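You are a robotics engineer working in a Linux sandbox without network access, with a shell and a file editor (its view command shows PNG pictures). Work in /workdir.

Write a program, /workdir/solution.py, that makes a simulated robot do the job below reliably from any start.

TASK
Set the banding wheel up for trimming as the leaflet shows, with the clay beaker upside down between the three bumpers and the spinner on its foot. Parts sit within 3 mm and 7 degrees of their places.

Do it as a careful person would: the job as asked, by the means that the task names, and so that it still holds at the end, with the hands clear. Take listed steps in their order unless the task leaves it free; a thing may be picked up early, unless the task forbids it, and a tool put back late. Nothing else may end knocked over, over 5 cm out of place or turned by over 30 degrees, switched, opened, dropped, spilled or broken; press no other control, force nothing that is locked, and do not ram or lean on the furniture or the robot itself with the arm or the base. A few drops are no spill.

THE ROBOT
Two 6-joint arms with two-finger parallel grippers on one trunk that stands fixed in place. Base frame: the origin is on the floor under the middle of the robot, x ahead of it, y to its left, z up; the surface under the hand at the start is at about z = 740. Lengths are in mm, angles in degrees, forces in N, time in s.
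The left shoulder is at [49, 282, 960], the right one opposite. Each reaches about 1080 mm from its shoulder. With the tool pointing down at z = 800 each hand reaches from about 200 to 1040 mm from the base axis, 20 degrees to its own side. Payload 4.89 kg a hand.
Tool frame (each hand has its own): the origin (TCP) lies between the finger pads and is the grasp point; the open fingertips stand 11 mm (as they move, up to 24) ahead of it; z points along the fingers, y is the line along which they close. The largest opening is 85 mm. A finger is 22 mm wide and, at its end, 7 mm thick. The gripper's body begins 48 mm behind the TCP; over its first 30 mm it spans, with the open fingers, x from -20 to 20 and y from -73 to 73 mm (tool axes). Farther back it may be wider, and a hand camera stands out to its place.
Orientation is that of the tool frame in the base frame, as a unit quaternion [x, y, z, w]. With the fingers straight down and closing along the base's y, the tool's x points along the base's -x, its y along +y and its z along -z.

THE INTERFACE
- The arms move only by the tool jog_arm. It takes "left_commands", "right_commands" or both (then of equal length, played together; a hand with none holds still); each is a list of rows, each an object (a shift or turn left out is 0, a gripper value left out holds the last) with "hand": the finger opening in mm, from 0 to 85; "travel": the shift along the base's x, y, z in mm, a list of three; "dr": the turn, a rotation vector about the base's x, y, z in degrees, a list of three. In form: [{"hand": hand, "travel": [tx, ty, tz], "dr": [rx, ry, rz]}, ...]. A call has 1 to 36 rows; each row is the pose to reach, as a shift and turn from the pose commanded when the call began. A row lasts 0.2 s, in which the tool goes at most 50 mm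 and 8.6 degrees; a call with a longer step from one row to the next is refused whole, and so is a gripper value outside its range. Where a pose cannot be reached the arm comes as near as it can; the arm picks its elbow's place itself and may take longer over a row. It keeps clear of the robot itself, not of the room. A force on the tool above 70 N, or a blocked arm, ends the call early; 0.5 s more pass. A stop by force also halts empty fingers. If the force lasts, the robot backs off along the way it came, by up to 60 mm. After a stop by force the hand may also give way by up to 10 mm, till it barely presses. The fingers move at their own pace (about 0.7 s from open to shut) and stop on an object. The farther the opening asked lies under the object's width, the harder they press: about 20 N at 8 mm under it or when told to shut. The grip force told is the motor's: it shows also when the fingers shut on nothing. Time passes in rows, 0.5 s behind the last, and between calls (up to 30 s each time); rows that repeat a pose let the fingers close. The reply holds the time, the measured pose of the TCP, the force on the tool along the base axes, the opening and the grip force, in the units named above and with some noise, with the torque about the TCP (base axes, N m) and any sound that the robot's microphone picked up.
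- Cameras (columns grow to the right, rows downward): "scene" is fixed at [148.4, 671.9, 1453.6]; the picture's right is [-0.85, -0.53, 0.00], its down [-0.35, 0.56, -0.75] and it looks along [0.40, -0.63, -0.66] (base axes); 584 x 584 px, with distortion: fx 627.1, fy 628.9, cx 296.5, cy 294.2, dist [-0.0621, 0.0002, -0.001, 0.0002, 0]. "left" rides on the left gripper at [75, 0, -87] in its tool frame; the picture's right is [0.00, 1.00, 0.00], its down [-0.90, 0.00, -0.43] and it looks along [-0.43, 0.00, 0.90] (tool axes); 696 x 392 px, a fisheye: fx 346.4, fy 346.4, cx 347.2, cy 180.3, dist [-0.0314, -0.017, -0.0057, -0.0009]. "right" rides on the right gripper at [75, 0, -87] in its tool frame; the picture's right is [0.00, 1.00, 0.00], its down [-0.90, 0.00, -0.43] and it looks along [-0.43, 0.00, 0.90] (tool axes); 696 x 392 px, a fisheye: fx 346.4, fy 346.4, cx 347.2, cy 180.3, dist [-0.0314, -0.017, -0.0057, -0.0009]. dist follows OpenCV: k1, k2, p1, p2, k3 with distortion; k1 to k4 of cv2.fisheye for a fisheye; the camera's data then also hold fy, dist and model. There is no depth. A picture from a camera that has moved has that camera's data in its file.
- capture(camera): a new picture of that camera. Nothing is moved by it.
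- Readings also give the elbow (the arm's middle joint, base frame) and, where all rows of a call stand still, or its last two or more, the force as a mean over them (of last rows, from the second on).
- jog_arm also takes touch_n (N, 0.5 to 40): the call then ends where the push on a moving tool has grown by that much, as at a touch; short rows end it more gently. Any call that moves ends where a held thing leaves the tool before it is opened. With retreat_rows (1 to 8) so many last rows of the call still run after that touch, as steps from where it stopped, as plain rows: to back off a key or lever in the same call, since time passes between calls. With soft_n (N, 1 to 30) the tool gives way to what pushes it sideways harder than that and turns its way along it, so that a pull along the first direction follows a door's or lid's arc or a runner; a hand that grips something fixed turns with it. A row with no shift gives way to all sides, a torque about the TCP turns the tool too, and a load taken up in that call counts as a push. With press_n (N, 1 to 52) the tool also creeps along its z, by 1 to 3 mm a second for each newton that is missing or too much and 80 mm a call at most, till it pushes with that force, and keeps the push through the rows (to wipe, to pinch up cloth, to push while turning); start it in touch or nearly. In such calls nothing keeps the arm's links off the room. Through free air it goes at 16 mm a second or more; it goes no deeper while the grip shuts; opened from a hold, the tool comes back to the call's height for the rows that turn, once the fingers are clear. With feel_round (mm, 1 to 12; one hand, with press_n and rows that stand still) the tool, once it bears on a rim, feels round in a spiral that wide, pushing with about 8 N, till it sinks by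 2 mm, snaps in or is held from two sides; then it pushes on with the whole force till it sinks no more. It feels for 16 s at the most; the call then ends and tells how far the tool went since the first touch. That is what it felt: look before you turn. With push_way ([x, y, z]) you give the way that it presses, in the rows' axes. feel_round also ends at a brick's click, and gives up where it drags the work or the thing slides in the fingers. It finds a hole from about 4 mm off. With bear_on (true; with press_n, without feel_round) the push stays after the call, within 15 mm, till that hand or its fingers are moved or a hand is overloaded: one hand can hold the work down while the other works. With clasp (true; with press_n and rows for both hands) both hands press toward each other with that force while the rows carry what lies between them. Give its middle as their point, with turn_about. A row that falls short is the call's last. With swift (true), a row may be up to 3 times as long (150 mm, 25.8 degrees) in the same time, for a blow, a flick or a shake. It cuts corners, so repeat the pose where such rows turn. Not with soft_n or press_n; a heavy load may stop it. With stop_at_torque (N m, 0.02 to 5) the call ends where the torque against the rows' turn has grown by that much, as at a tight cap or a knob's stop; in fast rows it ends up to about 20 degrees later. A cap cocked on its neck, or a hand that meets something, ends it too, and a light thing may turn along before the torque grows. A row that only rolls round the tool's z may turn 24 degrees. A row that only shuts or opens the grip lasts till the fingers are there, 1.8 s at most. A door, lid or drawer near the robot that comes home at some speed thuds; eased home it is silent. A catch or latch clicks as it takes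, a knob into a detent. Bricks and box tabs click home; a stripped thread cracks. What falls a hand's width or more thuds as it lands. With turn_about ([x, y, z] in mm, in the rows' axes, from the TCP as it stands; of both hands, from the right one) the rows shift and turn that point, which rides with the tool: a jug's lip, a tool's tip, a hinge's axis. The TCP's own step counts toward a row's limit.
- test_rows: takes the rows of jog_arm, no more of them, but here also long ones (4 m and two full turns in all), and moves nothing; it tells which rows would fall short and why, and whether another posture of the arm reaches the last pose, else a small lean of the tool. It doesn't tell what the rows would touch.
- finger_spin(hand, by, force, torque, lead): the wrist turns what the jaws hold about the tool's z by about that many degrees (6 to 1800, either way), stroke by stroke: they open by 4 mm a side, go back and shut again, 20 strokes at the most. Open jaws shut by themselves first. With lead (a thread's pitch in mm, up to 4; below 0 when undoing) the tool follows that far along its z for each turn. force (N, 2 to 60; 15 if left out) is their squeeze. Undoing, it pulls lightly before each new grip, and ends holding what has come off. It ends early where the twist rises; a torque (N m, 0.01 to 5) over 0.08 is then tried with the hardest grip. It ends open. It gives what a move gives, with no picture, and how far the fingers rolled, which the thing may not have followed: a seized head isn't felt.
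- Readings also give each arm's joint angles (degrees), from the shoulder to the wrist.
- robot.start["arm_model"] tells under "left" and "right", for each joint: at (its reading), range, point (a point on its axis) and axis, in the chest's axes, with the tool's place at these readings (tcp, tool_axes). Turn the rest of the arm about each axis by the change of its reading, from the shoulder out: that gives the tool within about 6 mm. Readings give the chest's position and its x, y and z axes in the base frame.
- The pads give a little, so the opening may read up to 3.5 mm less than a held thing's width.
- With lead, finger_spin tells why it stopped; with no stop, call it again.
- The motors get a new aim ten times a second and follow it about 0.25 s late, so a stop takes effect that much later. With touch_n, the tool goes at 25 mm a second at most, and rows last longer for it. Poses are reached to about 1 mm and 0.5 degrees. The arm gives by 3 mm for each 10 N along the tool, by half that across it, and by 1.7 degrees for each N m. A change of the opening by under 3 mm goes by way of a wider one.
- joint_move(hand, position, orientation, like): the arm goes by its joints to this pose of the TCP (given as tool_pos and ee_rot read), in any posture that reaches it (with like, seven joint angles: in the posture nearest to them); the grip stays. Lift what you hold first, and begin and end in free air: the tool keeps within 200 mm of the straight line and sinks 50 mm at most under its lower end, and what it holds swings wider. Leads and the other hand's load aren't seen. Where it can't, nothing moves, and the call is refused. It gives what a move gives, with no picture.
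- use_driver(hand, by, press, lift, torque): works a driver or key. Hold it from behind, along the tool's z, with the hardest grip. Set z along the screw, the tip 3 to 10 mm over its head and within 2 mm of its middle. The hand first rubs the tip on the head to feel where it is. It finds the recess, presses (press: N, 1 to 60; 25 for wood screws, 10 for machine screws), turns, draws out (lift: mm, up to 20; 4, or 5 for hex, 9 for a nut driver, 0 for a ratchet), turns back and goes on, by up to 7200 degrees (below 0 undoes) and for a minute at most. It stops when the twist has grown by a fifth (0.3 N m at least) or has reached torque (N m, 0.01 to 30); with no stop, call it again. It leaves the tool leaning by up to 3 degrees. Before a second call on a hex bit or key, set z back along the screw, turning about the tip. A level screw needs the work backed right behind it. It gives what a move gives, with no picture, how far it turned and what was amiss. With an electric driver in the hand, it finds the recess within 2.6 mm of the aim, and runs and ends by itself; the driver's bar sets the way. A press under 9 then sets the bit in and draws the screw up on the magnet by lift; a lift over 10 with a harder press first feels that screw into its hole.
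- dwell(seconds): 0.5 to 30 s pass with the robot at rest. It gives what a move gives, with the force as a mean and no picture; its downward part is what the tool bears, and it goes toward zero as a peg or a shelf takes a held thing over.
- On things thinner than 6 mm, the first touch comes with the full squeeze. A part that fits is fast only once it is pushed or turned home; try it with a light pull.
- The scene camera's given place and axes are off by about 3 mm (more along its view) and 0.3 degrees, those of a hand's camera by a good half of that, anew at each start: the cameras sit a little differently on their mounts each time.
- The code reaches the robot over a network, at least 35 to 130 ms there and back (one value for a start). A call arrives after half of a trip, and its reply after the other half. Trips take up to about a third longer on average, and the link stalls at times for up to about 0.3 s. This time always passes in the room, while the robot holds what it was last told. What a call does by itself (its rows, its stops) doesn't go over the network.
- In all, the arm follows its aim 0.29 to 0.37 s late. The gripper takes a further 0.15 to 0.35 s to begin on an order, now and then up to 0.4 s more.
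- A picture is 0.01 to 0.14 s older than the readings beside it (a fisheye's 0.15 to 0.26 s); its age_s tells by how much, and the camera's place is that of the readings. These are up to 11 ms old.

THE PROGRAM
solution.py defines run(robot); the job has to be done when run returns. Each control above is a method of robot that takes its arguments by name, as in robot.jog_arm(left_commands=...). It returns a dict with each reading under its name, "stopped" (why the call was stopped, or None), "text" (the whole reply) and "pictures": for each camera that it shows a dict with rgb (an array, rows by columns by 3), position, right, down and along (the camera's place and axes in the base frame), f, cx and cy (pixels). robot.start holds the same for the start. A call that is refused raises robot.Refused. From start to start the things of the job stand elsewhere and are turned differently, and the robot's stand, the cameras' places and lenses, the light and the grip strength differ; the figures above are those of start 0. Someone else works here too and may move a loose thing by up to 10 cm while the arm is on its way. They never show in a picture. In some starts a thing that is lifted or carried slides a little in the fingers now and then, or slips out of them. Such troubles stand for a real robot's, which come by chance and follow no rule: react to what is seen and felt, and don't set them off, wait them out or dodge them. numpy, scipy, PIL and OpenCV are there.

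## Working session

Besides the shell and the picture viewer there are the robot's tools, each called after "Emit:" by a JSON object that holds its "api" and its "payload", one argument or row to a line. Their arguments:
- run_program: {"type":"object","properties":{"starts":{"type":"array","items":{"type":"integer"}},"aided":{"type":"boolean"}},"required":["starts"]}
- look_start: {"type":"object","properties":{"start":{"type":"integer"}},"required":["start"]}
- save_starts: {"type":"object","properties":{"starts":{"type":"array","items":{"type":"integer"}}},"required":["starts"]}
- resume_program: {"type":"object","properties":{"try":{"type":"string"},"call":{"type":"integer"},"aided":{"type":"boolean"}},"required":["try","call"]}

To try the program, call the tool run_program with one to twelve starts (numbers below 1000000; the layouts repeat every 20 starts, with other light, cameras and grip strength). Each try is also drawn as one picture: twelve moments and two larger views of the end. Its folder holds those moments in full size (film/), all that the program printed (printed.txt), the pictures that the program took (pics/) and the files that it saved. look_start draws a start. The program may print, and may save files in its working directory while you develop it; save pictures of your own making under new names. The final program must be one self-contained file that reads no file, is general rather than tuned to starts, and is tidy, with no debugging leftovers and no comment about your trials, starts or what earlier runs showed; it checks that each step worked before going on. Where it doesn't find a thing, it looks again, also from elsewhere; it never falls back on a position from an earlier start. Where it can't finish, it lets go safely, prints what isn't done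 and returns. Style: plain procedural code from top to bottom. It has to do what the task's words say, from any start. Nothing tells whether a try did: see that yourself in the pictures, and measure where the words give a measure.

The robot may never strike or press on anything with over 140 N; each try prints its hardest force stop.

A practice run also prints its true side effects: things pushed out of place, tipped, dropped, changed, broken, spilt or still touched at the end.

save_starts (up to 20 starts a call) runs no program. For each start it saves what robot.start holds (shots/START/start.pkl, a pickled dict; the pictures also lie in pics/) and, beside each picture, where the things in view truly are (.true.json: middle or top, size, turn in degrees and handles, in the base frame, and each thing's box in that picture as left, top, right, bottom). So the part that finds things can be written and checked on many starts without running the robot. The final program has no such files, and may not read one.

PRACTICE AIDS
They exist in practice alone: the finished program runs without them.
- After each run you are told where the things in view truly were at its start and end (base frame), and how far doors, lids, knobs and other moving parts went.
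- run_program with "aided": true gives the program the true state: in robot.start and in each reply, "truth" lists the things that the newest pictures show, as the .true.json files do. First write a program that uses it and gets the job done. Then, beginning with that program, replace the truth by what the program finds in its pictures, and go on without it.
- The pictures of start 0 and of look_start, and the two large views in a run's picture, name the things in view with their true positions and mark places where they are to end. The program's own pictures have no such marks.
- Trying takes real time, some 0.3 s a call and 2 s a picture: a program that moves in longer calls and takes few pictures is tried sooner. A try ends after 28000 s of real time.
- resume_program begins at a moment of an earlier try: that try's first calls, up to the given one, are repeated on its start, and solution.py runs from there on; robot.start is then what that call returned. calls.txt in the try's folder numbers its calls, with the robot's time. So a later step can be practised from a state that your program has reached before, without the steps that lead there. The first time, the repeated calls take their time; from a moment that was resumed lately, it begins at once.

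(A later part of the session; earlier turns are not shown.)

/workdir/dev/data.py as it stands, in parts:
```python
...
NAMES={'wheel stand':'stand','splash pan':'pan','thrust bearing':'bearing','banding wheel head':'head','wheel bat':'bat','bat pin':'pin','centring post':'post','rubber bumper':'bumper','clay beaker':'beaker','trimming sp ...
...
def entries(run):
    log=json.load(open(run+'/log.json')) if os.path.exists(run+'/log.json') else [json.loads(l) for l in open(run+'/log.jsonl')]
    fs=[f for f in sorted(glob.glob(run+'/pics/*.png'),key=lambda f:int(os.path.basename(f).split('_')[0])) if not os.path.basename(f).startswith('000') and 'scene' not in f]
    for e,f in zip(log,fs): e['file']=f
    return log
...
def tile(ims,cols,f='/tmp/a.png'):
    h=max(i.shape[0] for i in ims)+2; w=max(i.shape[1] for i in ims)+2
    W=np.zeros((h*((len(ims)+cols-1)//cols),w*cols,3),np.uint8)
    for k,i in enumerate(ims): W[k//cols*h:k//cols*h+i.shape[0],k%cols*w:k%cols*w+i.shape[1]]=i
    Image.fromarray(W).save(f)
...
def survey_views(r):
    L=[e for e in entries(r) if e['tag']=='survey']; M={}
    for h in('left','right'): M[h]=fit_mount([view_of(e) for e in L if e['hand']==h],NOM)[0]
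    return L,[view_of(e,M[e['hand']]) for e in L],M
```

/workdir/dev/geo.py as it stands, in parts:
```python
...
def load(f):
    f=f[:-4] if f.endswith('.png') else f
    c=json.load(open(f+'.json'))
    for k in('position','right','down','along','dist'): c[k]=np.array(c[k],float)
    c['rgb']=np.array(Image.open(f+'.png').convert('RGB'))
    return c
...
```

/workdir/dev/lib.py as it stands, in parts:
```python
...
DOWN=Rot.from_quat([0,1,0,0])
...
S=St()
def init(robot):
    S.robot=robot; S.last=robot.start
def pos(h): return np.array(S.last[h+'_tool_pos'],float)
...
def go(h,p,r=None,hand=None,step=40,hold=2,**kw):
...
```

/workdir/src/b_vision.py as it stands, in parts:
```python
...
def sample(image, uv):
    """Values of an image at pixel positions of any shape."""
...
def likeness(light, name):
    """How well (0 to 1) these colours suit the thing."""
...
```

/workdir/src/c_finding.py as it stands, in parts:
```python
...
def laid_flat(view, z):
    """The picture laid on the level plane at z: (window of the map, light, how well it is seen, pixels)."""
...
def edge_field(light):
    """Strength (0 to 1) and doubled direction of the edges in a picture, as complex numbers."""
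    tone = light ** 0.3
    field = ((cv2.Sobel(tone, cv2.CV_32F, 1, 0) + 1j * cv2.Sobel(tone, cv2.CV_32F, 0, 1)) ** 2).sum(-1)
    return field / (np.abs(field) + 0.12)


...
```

View /workdir/start0/pics/000_scene.png

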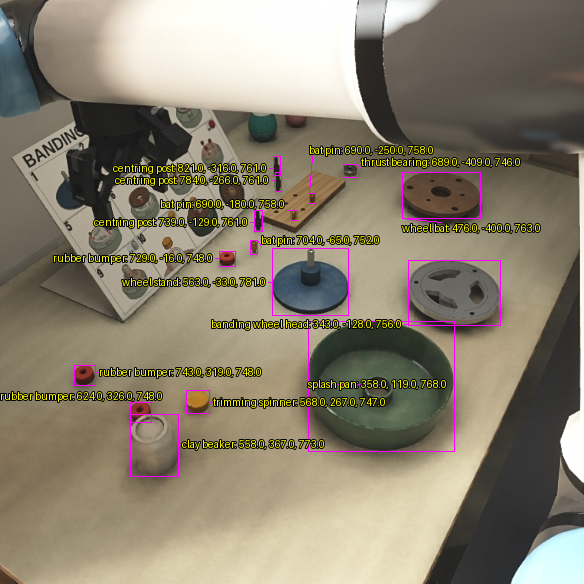

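```bash
cd /workdir && cut -c1-220 runs/012_start4/trace.txt | head -120; cat runs/013_start4/printed.txt | head -70; cat runs/013_start4/solution.py | tail -40
```

```text
   0.0  survey 
  32.2   travel left [330.0, 5.0, 1050.0] roll 45 lean 0
  54.0   travel left [520.0, 5.0, 1050.0] roll 30 lean 0
  56.6   travel left [740.0, 5.0, 1050.0] roll 22 lean 0
  59.1   travel left [740.0, 235.0, 1050.0] roll 4 lean 0
  62.0   travel left [520.0, 235.0, 1050.0] roll 6 lean 0
  64.5   travel left [330.0, 235.0, 1050.0] roll 9 lean 0
  69.2   travel right [330.0, -95.0, 1050.0] roll -34 lean 0
  72.9   travel right [520.0, -95.0, 1050.0] roll -22 lean 0
  75.4   travel right [740.0, -95.0, 1050.0] roll -15 lean 0
  78.0   travel right [740.0, -325.0, 1050.0] roll 4 lean 0
  80.7   travel right [520.0, -325.0, 1050.0] roll 5 lean 0
  83.3   travel right [330.0, -325.0, 1050.0] roll 9 lean 0
  87.6  survey: 
      stand@[689.5, -48.2, 781.6] t0 s0.77 ERR[-0.5, -0.2, 0.6] T0
      pan@[632.2, 179.0, 768.3] t0 s0.76 ERR[-0.8, -1.0, 0.3] T0
      head@[578.6, -237.5, 756.0] t0 s0.84 ERR[-0.4, 0.5, 0.0] T0 dyaw0.4
      bat@[624.7, -482.5, 763.0] t0 s0.89 ERR[-0.3, 0.5, 0.0] T0 dyaw-0.1
      beaker@[575.1, 360.2, 773.0] t0 s0.53 ERR[-2.9, -4.8, 0.0] T0
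      spinner@[688.1, 359.3, 747.0] t0 s0.69 ERR[-0.9, 0.3, 0.0] T0
      bumper@[904.0, 319.5, 748.0] t0 s0.96 ERR[-1.0, -0.5, 0.0] T0
      bumper@[849.3, 379.5, 748.0] t0 s0.95 ERR[-0.7, -0.5, 0.0] T0
      bumper@[846.2, 8.1, 748.0] t0 s0.90 ERR[-0.8, 0.1, 0.0] T0
      pin@[826.5, -201.6, 758.5] t0 s0.93 ERR[-0.5, 0.4, 0.5] T0
      pin@[826.8, -131.8, 758.5] t0 s0.92 ERR[-0.2, 0.2, 0.5] T0
      pin@[826.7, -166.8, 758.5] t0 s0.91 ERR[-0.3, 0.2, 0.5] T0
      post@[826.2, 85.4, 761.5] t0 s0.91 ERR[-0.8, -0.6, 0.5] T0
      post@[715.1, -172.3, 761.5] t0 s0.89 ERR[-0.9, -0.3, 0.5] T0
      post@[844.0, -29.6, 761.5] t0 s0.85 ERR[-1.0, 0.4, 0.5] T0
      bearing@[822.7, -386.3, 746.0] t0 s0.83 ERR[-0.3, -0.3, 0.0] T0
  87.6  fit_part ======== pan cpu 59
  87.6   inspect stand@[689.5, -48.2, 781.6] t0 s0.77 ERR[-0.5, -0.2, 0.6] T0
  87.6    travel right [681.0, -44.0, 950.0] roll -46 lean 0
 121.6    travel right [686.0, -56.0, 950.0] roll 46 lean 0
 125.8    spot: #25 True stand@[690.0, -48.1, 781.6] t0 s0.71 ERR[0.0, -0.1, 0.6] T0
 125.8   inspect: stand@[690.0, -48.1, 781.6] t0 s0.71 ERR[0.0, -0.1, 0.6] T0
 125.8   rated_grasps: head [(0.1, 'r', 0), (1.7, 'r', 5)]
 125.8   rated_grasps: head [(0.1, 'r', 0), (1.7, 'r', 5)]
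 125.8   rated_grasps: bumper [(6.0, 'l', 38), (6.4, 'l', 36)]
 125.8   rated_grasps: bumper [(7.3, 'l', 32), (10.3, 'r', 10)]
 125.8   rated_grasps: pin [(164.7, 'r', 44), (175.6, 'l', 44)]
 125.8   rated_grasps: pin [(164.7, 'r', 44), (175.6, 'l', 44)]
 125.8   rated_grasps: post [(0.2, 'r', 2), (0.3, 'r', 0)]
 125.8   rated_grasps: post [(10.8, 'r', 14), (12.8, 'r', 12)]
 125.8   rated_grasps: post [(6.4, 'r', 36), (6.5, 'r', 38)]
 125.8   rated_grasps: post [(15.1, 'r', 36), (15.2, 'r', 8)]
 125.8   travel left [698.0, -52.0, 895.0] roll 0 lean 0
 125.8    travel right [430.0, -520.0, 1050.0] roll 32 lean 0
 136.2   confirm: #26 True stand@[689.7, -47.9, 781.6] t0 s0.71 ERR[-0.3, 0.1, 0.6] T0
 136.2   pick pan@[632.2, 179.0, 768.3] t0 s0.76 ERR[-0.8, -1.0, 0.3] T0
 136.2    rated_grasps: pan [(0.1, 'l', 23), (0.3, 'l', 0)]
 136.2    travel left [632.0, 179.0, 833.0] roll -5 lean 0
 139.5    confirm: #27 True pan@[633.4, 179.3, 768.3] t0 s0.64 ERR[0.4, -0.7, 0.3] T0
 143.3    move: touch=6 -> False at [632.7, 179.1, 774.0] foot  F[-0.6, 0.1, 0.3] gap 62.5 
 143.3    confirm: #28 True pan@[633.7, 179.3, 768.3] t0 s0.54 ERR[0.7, -0.7, 0.3] T0
 146.6    align: [0.18, -0.48, -0.67] aim [633.67, 179.29, 753.23]
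 150.4    track: #29 pan@[633.6, 179.4, 791.8] t0 s0.61 ERR[-0.4, 0.4, -0.2] T0 in hand [-0.07, -0.01, 33.86] axis [0.1, 0.1] gap 42.4
 150.4   pick: pan@[633.6, 179.4, 791.8] t0 s0.61 ERR[-0.4, 0.4, -0.2] T0
 150.4   insert 
 150.4    travel left [690.0, -48.0, 873.0] roll -3 lean 0
 154.2    track: #30 pan@[689.1, -47.4, 868.4] t1 s0.88 ERR[0.1, -0.4, 0.4] T0 in hand [-0.22, -0.02, 33.77] axis [0.5, 0.1] gap 42.4
 160.2    align: [-0.65, -0.17, -0.33] aim [689.74, -47.89, 826.0]
 167.9    move: touch=4 -> True at [690.7, -47.8, 794.2] foot [690.49, -47.82, 760.43] F[0.1, 0.2, -1.6] gap 42.4 stopped in row 12 (left hand): the force on the tool changed
 167.9    let_go 
 172.1   confirm: #31 True pan@[690.4, -47.6, 788.3] t0 s0.73 ERR[0.4, 0.4, 0.3] T0
 172.1  fit_part ======== bearing cpu 62
 172.1   pick bearing@[822.7, -386.3, 746.0] t0 s0.83 ERR[-0.3, -0.3, 0.0] T0
 172.1    rated_grasps: bearing [(4.2, 'r', 46), (4.2, 'r', 0)]
 172.1    travel right [823.0, -386.0, 791.0] roll -7 lean 0
 172.1     travel left [430.0, 520.0, 1050.0] roll -32 lean 0
 181.8    confirm: #32 True bearing@[823.0, -386.0, 746.0] t0 s0.58 ERR[0.0, -0.0, 0.0] T0
 184.1    move: touch=6 -> False at [823.7, -385.3, 765.3] foot  F[-0.9, -0.3, 0.7] gap 50.1 
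 184.1    confirm: #33 True bearing@[823.3, -386.0, 746.0] t0 s0.56 ERR[0.3, -0.0, 0.0] T0
 186.4    align: [0.23, -0.2, 0.13] aim [823.27, -386.0, 746.53]
 189.8    track: #34 bearing@[823.1, -386.0, 769.7] t1 s0.70 ERR[0.1, -0.0, -0.3] T0 in hand [-0.42, -0.0, 26.44] axis [-0.9, 0.1] gap 31.8
 189.8   pick: bearing@[823.1, -386.0, 769.7] t1 s0.70 ERR[0.1, -0.0, -0.3] T0
 189.8   insert 
 189.8    travel right [689.0, -48.0, 865.0] roll -5 lean 1
 195.1    track: #35 bearing@[689.4, -48.2, 845.1] t1 s0.77 ERR[0.4, -0.2, 0.1] T0 in hand [-0.41, -0.1, 26.45] axis [-1.1, 0.1] gap 31.8
 195.1    confirm: #35 False stand@[689.7, -47.9, 781.6] t0 s0.71 ERR[-0.3, 0.1, 0.6] T0
 195.1    !! insert RuntimeError('the stand is not where it was')
 195.1  recover 
 197.6   set_down 
 197.6    travel right [519.0, -20.0, 791.0] roll -4 lean 1
 201.4    track: #36 bearing@[520.0, -20.5, 771.7] t0 s0.82 ERR[0.0, 0.5, -0.3] T1 in hand [-0.39, -0.06, 26.49] axis [-1.3, 0.0] gap 31.8
 205.2    move: touch=2.5 -> True at [519.6, -20.1, 766.4] foot [520.61, -19.64, 739.93] F[0.4, 0.6, 0.0] gap 31.4 stopped in row 10 (right hand): the force on the tool change
 205.2    let_go 
 209.5    confirm: #37 True bearing@[520.2, -19.8, 746.0] t0 s0.69 ERR[0.2, 0.2, 0.0] T0
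 209.5  fit_part ======== bearing cpu 63
 209.5   pick bearing@[520.2, -19.8, 746.0] t0 s0.69 ERR[0.2, 0.2, 0.0] T0
 209.5    rated_grasps: bearing [(0.0, 'r', 4), (0.4, 'r', 2)]
 209.5    travel right [520.0, -20.0, 791.0] roll 1 lean 0
 211.6    confirm: #38 True bearing@[520.2, -19.8, 746.0] t0 s0.70 ERR[0.2, 0.2, 0.0] T0
 213.8    move: touch=6 -> False at [520.6, -19.6, 767.1] foot  F[-0.2, -0.6, -0.1] gap 50.3 
 213.8    confirm: #39 True bearing@[520.2, -19.7, 746.0] t0 s0.76 ERR[0.2, 0.3, 0.0] T0
 213.8    align: [-0.4, -0.08, -0.57] aim [520.25, -19.71, 746.53]
 217.1    track: #40 bearing@[519.4, -20.5, 769.7] t1 s0.81 ERR[0.4, 0.5, -0.3] T0 in hand [0.4, 0.01, 27.15] axis [-0.6, -0.2] gap 31.0
 217.1   pick: bearing@[519.4, -20.5, 769.7] t1 s0.81 ERR[0.4, 0.5, -0.3] T0
 217.1   insert 
 217.1    travel right [690.0, -48.0, 866.0] roll -0 lean 1
 220.4    track: #41 bearing@[690.9, -48.0, 844.3] t1 s0.76 ERR[0.9, -0.0, 0.3] T0 in hand [0.38, -0.06, 27.17] axis [-0.9, -0.2] gap 31.0
 220.4    confirm: #41 False stand@[689.7, -47.9, 781.6] t0 s0.71 ERR[-0.3, 0.1, 0.6] T0
 220.4    !! insert RuntimeError('the stand is not where it was')
 220.4  recover 
 222.9   set_down 
 222.9    travel right [520.0, -20.0, 792.0] roll 1 lean 1
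 226.7    track: #42 bearing@[519.7, -19.9, 771.6] t1 s0.82 ERR[-0.3, 0.1, -0.4] T1 in hand [0.38, -0.04, 27.21] axis [-1.3, -0.2] gap 31.0
 230.3    move: touch=2.5 -> True at [519.7, -19.9, 767.5] foot [520.09, -19.82, 740.29] F[-0.4, -0.4, -0.3] gap 31.0 stopped in row 9 (right hand): the force on the tool changed
 230.3    let_go 
 234.6    confirm: #43 True bearing@[519.9, -19.9, 746.0] t0 s0.70 ERR[-0.1, 0.1, 0.0] T0
 234.6  fit_part ======== bearing cpu 65
 234.6   pick bearing@[519.9, -19.9, 746.0] t0 s0.70 ERR[-0.1, 0.1, 0.0] T0
 234.6    rated_grasps: bearing [(0.0, 'r', 4), (0.4, 'r', 2)]
 234.6    travel right [520.0, -20.0, 791.0] roll 1 lean 0
 236.5    confirm: #44 True bearing@[519.7, -19.7, 746.0] t0 s0.73 ERR[-0.3, 0.3, 0.0] T0
 238.7    move: touch=6 -> False at [519.6, -20.6, 767.0] foot  F[0.2, -0.5, 0.5] gap 50.4 
 238.7    confirm: #45 True bearing@[519.9, -20.0, 746.0] t0 s0.77 ERR[-0.1, 0.0, 0.0] T0
 239.9    align: [-0.37, -0.13, 0.23] aim [519.93, -19.97, 746.53]
 243.3    track: #46 bearing@[520.1, -19.9, 769.6] t1 s0.81 ERR[0.1, 0.1, -0.4] T0 in hand [0.22, -0.11, 26.34] axis [-0.4, 0.2] gap 30.9
 243.3   pick: bearing@[520.1, -19.9, 769.6] t1 s0.81 ERR[0.1, 0.1, -0.4] T0
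zero [0.0, -0.1, 0.1]/0.00 [0.0, 0.0, 0.0]/0.00 [0.0, 0.0, 0.0]/0.00 [0.0, 0.0, 0.0]/0.00 [0.0, 0.0, 0.0]/0.00 [0.0, 0.0, 0.0]/0.00
.4x [0.2, -0.9, 0.0]/0.00 [0.4, 0.5, 0.0]/0.00 [-0.4, 0.0, 0.0]/0.00 [0.9, -0.2, 0.1]/0.00 [-0.4, 0.0, 0.0]/0.00 [0.5, 0.6, -0.1]/0.00
.4y [-0.1, 0.4, 0.0]/0.00 [-0.2, -0.9, 0.0]/0.00 [0.0, 0.4, 0.0]/0.00 [0.6, -0.3, 0.0]/0.00 [-0.1, 0.5, 0.1]/0.00 [0.0, 0.4, 0.0]/0.00
1y [0.0, -1.0, 0.0]/0.00 [-0.8, -0.3, 0.9]/0.00 [0.5, 0.4, -0.9]/0.00 [-0.7, -0.2, 0.1]/0.00 [0.7, 0.5, 0.0]/0.00 [0.0, -1.0, 0.0]/0.00
3z [-0.1, 1.2, -0.1]/0.00 [0.0, -0.1, 0.2]/0.00 [0.0, 0.0, -0.2]/0.00 [-0.1, 0.0, -0.1]/0.00 [0.2, 0.1, 0.1]/0.00 [-0.3, 0.0, 0.0]/0.00
12zt [0.1, -0.1, 0.2]/0.00 [0.1, -0.1, 0.3]/0.00 [0.4, -0.1, -0.2]/0.00 [0.2, 0.2, -0.2]/0.00 [-0.9, -0.8, 0.3]/0.00 [0.3, 0.3, 0.0]/0.00
20z [0.9, 0.6, 0.3]/0.00 [-0.4, -0.3, 0.7]/0.00 [0.1, -0.1, -0.8]/0.00 [0.4, 0.5, 0.6]/0.00 [-0.5, -0.1, -0.6]/0.00 [0.1, 0.2, -0.5]/0.00
    rows=[]
    for i in list(range(1,n+1))+[n]*hold:
        row={'travel':[float(x) for x in d*i/n],'dr':[float(x) for x in rv*i/n]}
        if hand is not None: row['hand']=hand
        rows.append(row)
    S.last=S.robot.jog_arm(**{h+'_commands':rows},**kw)
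    return S.last
def fine(h,p,r):
    for i in range(3):
        go(h,p,r)
        if np.linalg.norm(pos(h)-p)<0.25: break
def grip(h,g,n=6):
    S.last=S.robot.jog_arm(**{h+'_commands':[{'hand':g}]*n})
def snap(h):
    r=S.robot.capture(camera=h); S.last=dict(S.last,truth=r.get('truth')); return r['pictures'][h]
def truth(name): return [t for t in S.last['truth'] if name in t['name']]
def show(name): print('   ',[(t['centre'],t['yaw'],t['tilt']) for t in truth(name)],name)
import json
LOG=[]
def look_pose(cam,target,yaw=0):
    al=np.array(target,float)-cam; al/=np.linalg.norm(al)
    rt=Rot.from_euler('z',yaw,degrees=True).apply([0,1,0]); rt=rt-al*(rt@al); rt/=np.linalg.norm(rt)
    dn=np.cross(al,rt)
    Ct=np.array([[0,1,0],[-0.903,0,-0.43],[-0.43,0,0.903]]).T
    R=Rot.from_matrix(np.array([rt,dn,al]).T@Ct.T)
    return np.array(cam,float)-R.apply([75,0,-87]),R
def shot(h,tag):
    p=snap(h)
    LOG.append(dict(tag=tag,hand=h,pos=S.last[h+'_tool_pos'],quat=S.last[h+'_ee_rot'],gap=S.last[h+'_finger_gap'],truth=S.last.get('truth'),joints=S.last[h+'_joint angles']))
    json.dump(LOG,open('log.json','w'))
def U(a): return np.array([np.cos(np.radians(a)),np.sin(np.radians(a)),0])
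def at(p,z): return np.array([p[0],p[1],z],float)
def run(robot):
    init(robot); h='right'
    go(h,[600,-300,900],DOWN); go(h,[600,-300,900],DOWN)
    def t(tag,rows,**k):
        p=pos(h); r=rot(h); S.last=robot.jog_arm(right_commands=[{'travel':x} for x in rows],**k)
        return '%s/%.2f'%((pos(h)-p-rows[-1]).round(1).tolist(),np.degrees((rot(h)*r.inv()).magnitude()))
    for tag,rows,k in (('zero',[[0,0,0]]*2,{}),('.4x',[[.4,0,0]]*2,{}),('.4y',[[0,-.4,0]]*2,{}),('1y',[[0,1,0]]*2,{}),('3z',[[0,0,-3]]*2,{}),('12zt',[[0,0,-2.5*i] for i in (1,2,3,4,5,5,5)],{'touch_n':4}),('20z',[[0,0,20]]*3,{})):
        print(tag,*[t(tag,rows,**k) for i in range(6)])
```

```bash
cd /workdir && cat dev/lib.py > solution.py && cat >> solution.py <<'EOF'
def run(robot):
    init(robot); h='right'
    go(h,[650,-100,900],DOWN); go(h,[650,-100,900],DOWN)
    C=np.zeros(3); P0=pos(h)
    def t(rows,**k):
        nonlocal C
        S.last=robot.jog_arm(right_commands=[{'travel':[float(v) for v in x]} for x in rows],**k); C=C+rows[-1]
        return (pos(h)-P0-C).round(1)
    def f(L): return ' '.join('%.1f,%.1f,%.1f'%tuple(e) for e in L)
    print('ramp y',f([t([[0,.3,0]]) for i in range(12)]))
    print('ramp -y',f([t([[0,-.3,0]]) for i in range(12)]))
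    print('ramp x',f([t([[.3,0,0]]) for i in range(12)]))
    print('updown',f([t([[0,0,4],[0,0,4],[0,0,0],[0,0,0]]) for i in range(8)]))
    print('diag',f([t([[3,3,3],[3,3,3],[0,0,0],[0,0,0]]) for i in range(8)]))
    print('up/down sep',f([t([[0,0,4*s]]*2) for i in range(5) for s in (1,-1)]))
    print('diag sep',f([t([[3*s,3*s,3*s]]*2) for i in range(5) for s in (1,-1)]))
    print('updown+.3y',f([t([[0,.3,4],[0,.3,4],[0,.3,0],[0,.3,0]]) for i in range(10)]))
    print('diag+.3y',f([t([[3,3,3],[3,3,3],[0,.3,0],[0,.3,0]]) for i in range(10)]))
    print('slow down',f([t([[0,0,-1.5*j] for j in range(1,8)]+[[0,0,-10.5]],touch_n=4) for i in range(6)]))
EOF
```

```text
(no output)
```

Emit:
{"api": "run_program", "payload": {
  "starts": [4],
  "aided": true
}}

```text
start 4: the program ran to its end; ended at 124 s after 100 calls; force stops 0; side effects: none; picture: runs/014_start4/film.png
truly, at the start (base frame, mm): wheel stand middle [690.0, -48.0, 781.0], turned -43.0 degrees; splash pan middle [633.0, 180.0, 768.0], turned -96.0 degrees; thrust bearing middle [823.0, -386.0, 746.0], turned -85.0 degrees; banding wheel head middle [579.0, -238.0, 756.0], turned -89.0 degrees; wheel bat middle [625.0, -483.0, 763.0], turned -75.0 degrees; bat pin middle [827.0, -132.0, 758.0], turned -90.0 degrees; centring post middle [827.0, 86.0, 761.0], turned 111.0 degrees; rubber bumper middle [847.0, 8.0, 748.0], turned -90.0 degrees; bat pin middle [827.0, -167.0, 758.0], turned -90.0 degrees; centring post middle [845.0, -30.0, 761.0], turned -74.0 degrees; rubber bumper middle [905.0, 320.0, 748.0], turned -15.0 degrees; bat pin middle [827.0, -202.0, 758.0], turned -90.0 degrees; centring post middle [716.0, -172.0, 761.0], turned -125.0 degrees; rubber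 bumper middle [850.0, 380.0, 748.0], turned -107.0 degrees; clay beaker middle [578.0, 365.0, 773.0], turned -102.0 degrees; trimming spinner middle [689.0, 359.0, 747.0], turned -62.0 degrees
truly, at the end (base frame, mm): wheel stand middle [743.0, -20.0, 781.0], turned -44.0 degrees; splash pan middle [633.0, 180.0, 768.0], turned -96.0 degrees; thrust bearing middle [823.0, -386.0, 746.0], turned -85.0 degrees; banding wheel head middle [579.0, -238.0, 756.0], turned -89.0 degrees; wheel bat middle [625.0, -483.0, 763.0], turned -75.0 degrees; bat pin middle [827.0, -132.0, 758.0], turned -90.0 degrees; centring post middle [827.0, 86.0, 761.0], turned 111.0 degrees; rubber bumper middle [847.0, 8.0, 748.0], turned -90.0 degrees; bat pin middle [827.0, -167.0, 758.0], turned -90.0 degrees; centring post middle [845.0, -30.0, 761.0], turned -74.0 degrees; rubber bumper middle [905.0, 320.0, 748.0], turned -15.0 degrees; bat pin middle [827.0, -202.0, 758.0], turned -90.0 degrees; centring post middle [716.0, -172.0, 761.0], turned -125.0 degrees; rubber bumper middle [850.0, 380.0, 748.0], turned -107.0 degrees; clay beaker middle [578.0, 365.0, 773.0], turned -102.0 degrees; trimming spinner middle [689.0, 359.0, 747.0], turned -62.0 degrees
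ramp y 0.0,-0.3,-0.1 0.4,0.7,0.8 0.4,0.4,0.9 0.4,0.1,0.8 -0.2,0.5,0.6 -0.2,0.2,0.7 0.5,0.6,0.9 0.5,0.3,1.0 0.5,0.0,1.0 -0.2,0.4,0.8 -0.1,0.1,0.8 -0.1,-0.2,0.8
ramp -y -0.1,0.1,0.8 -0.1,0.4,0.8 -0.1,0.7,0.8 0.4,0.2,1.0 0.4,0.5,0.9 0.4,0.8,1.0 -0.1,0.8,0.9 -0.2,1.0,0.8 0.2,0.3,0.9 0.3,0.6,0.9 0.2,0.9,0.9 0.1,0.1,1.1
ramp x -0.3,0.3,0.9 0.3,0.8,0.9 -0.0,0.8,1.0 -0.3,0.8,1.0 -0.6,0.8,1.0 0.3,0.5,0.7 -0.1,0.6,0.9 -0.4,0.6,0.8 -0.7,0.6,0.8 -0.3,1.0,0.8 -0.0,0.4,1.0 -0.3,0.4,0.9
updown 0.6,1.0,0.8 0.4,1.1,1.1 0.4,1.1,1.2 0.5,1.1,1.1 0.3,1.1,0.8 0.2,1.0,0.8 0.2,1.0,0.9 -0.1,0.8,1.2
diag -0.3,0.7,1.2 0.3,0.9,1.0 0.2,0.7,1.1 -0.1,0.3,1.3 0.0,0.3,1.3 0.1,0.5,1.2 -0.3,1.3,1.1 -0.4,0.7,0.4
up/down sep -0.1,0.8,0.8 0.0,0.5,0.6 -0.1,0.8,0.5 0.1,0.7,0.4 -0.1,0.9,0.6 -0.2,0.9,0.4 -0.2,0.6,0.9 -0.2,0.7,0.6 -0.1,0.7,0.8 -0.1,0.5,0.4
diag sep 0.1,0.5,0.7 -0.2,0.5,0.5 -0.4,0.2,0.6 0.4,0.7,1.3 -0.1,0.7,0.6 0.0,0.6,1.6 0.0,0.6,0.7 0.1,0.9,1.0 -0.1,0.8,0.8 -0.1,0.7,1.0
updown+.3y -0.2,0.4,1.0 -0.2,0.1,1.1 0.2,1.2,1.3 0.2,0.9,1.1 0.1,0.5,1.3 0.8,0.7,0.6 0.7,0.4,0.7 -0.1,0.7,0.8 -0.1,0.4,0.6 -0.2,0.1,0.8
diag+.3y 0.8,0.6,0.8 -0.1,0.9,0.6 0.3,0.9,0.7 0.1,0.5,0.8 0.8,0.7,0.9 0.1,1.0,0.7 0.0,0.7,0.8 0.2,0.4,0.6 0.4,0.3,0.8 -0.4,0.9,0.9
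slow down 0.0,0.0,1.4 -0.4,1.1,0.8 0.5,0.0,1.1 -0.2,0.5,0.7 0.1,0.4,1.0 0.5,0.6,1.2
```

```bash
cd /workdir
cd dev && python3 - <<'EOF'
from data import *
for s in range(20):
    T={}
    for f in glob.glob('/workdir/shots/%d/**/*.true.json'%s,recursive=True):
        d=json.load(open(f)); d=d if isinstance(d,list) else d.get('things',d)
        for t in d:
            if t['name'] not in NAMES: T[t['name']]=t
    for r in glob.glob('/workdir/runs/01[0-2]_start%d'%s)+glob.glob('/workdir/runs/009_start%d'%s):
        try:
            for e in entries(r):
                for t in e['truth'] or []:
                    if t['name'] not in NAMES: T[t['name']]=t
        except Exception as x: pass
    print(s,[(n,t.get('centre',t.get('top')),t.get('yaw'),t.get('size')) for n,t in T.items()])
EOF
```

```text
0 []
1 []
2 []
3 []
4 [('bat rest', [625.0, -483.0, 749.0], -75.0, [76.0, 120.0, 18.0]), ('parts board', [847.0, -207.0, 747.0], -90.0, [200.0, 80.0, 15.0])]
5 []
6 []
7 [('bat rest', [571.0, -478.0, 749.0], -88.0, [76.0, 120.0, 18.0]), ('parts board', [760.0, -255.0, 747.0], -90.0, [200.0, 80.0, 15.0])]
8 [('parts board', [614.0, -184.0, 747.0], -81.0, [200.0, 80.0, 15.0])]
9 []
10 []
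11 []
12 []
13 []
14 []
15 []
16 [('bat rest', [598.0, -357.0, 749.0], -72.0, [76.0, 120.0, 18.0]), ('leaflet', [937.0, 36.0, 873.0], -94.0, [420.0, 193.0, 265.0]), ('parts board', [760.0, -155.0, 747.0], -90.0, [200.0, 80.0, 15.0])]
17 []
18 []
19 []
```

```bash
cd /workdir/dev && python3 - <<'EOF'
from data import *
ims=[]
for r in ['012_start0','012_start4']:
    L,V,M=survey_views('/workdir/runs/'+r); V=V[:12]
    ims+=[cv2.resize(v['rgb'][::-1,::-1],None,fx=.6,fy=.6,interpolation=cv2.INTER_AREA) for i,v in enumerate(V) if i in (1,2,3,7,8,9)]
tile(ims,3)
EOF
```

```text
/workdir/src/b_vision.py:224: RuntimeWarning: divide by zero encountered in divide
  spread = np.array([1.4, 1.4, 3, 0.18, 0.18, 0.18]) / np.sqrt(len(views))
```

View /tmp/a.png

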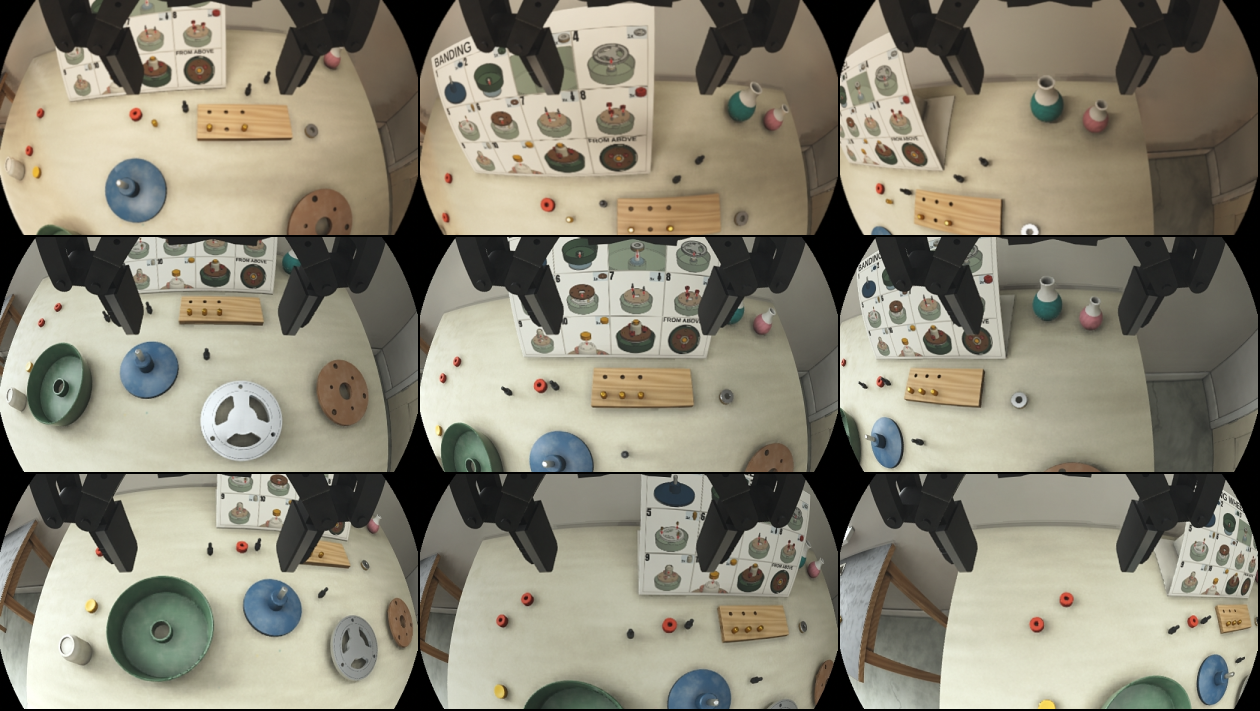

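```bash
cd /workdir/dev && cat > t.py <<'EOF'
from data import *
ims=[]
for r in ['012_start4','009_start5','010_start3','010_start19','009_start7','010_start16']:
    L,V,M=survey_views('/workdir/runs/'+r); V=V[:12]
    plainsum,woodsum,w1,w2=np.zeros((4,len(MAP_X),len(MAP_Y)),np.float32)
    for view in V:
        window, light, weight, uv = laid_flat(view, TABLE)
        plain = (likeness(light, "table") + sample(view["glare"], uv) > 0.5) & (np.abs(edge_field(light)) < 0.3)
        plain=ndimage.binary_opening(plain, np.ones((7, 7)))
        plainsum[window]+=plain*weight; w1[window]+=weight
        window, light, weight, _ = laid_flat(view, BOARD_TOP)
        woodsum[window]+=likeness(light,'wood')*weight; w2[window]+=weight
    a=plainsum/(w1+.02); b=woodsum/(w2+.02)
    im=np.stack([np.maximum(a,b),a,a+0.3*(w1==0)],-1)
    ims.append(cv2.resize((im[::-1,::-1].clip(0,1)*255).astype(np.uint8),None,fx=.62,fy=.62,interpolation=cv2.INTER_AREA)); print(r,len(V))
tile(ims,3)
EOF
python3 t.py
```

```text
012_start4 12
009_start5 8
010_start3 8
010_start19 8
009_start7 8
010_start16 8
```

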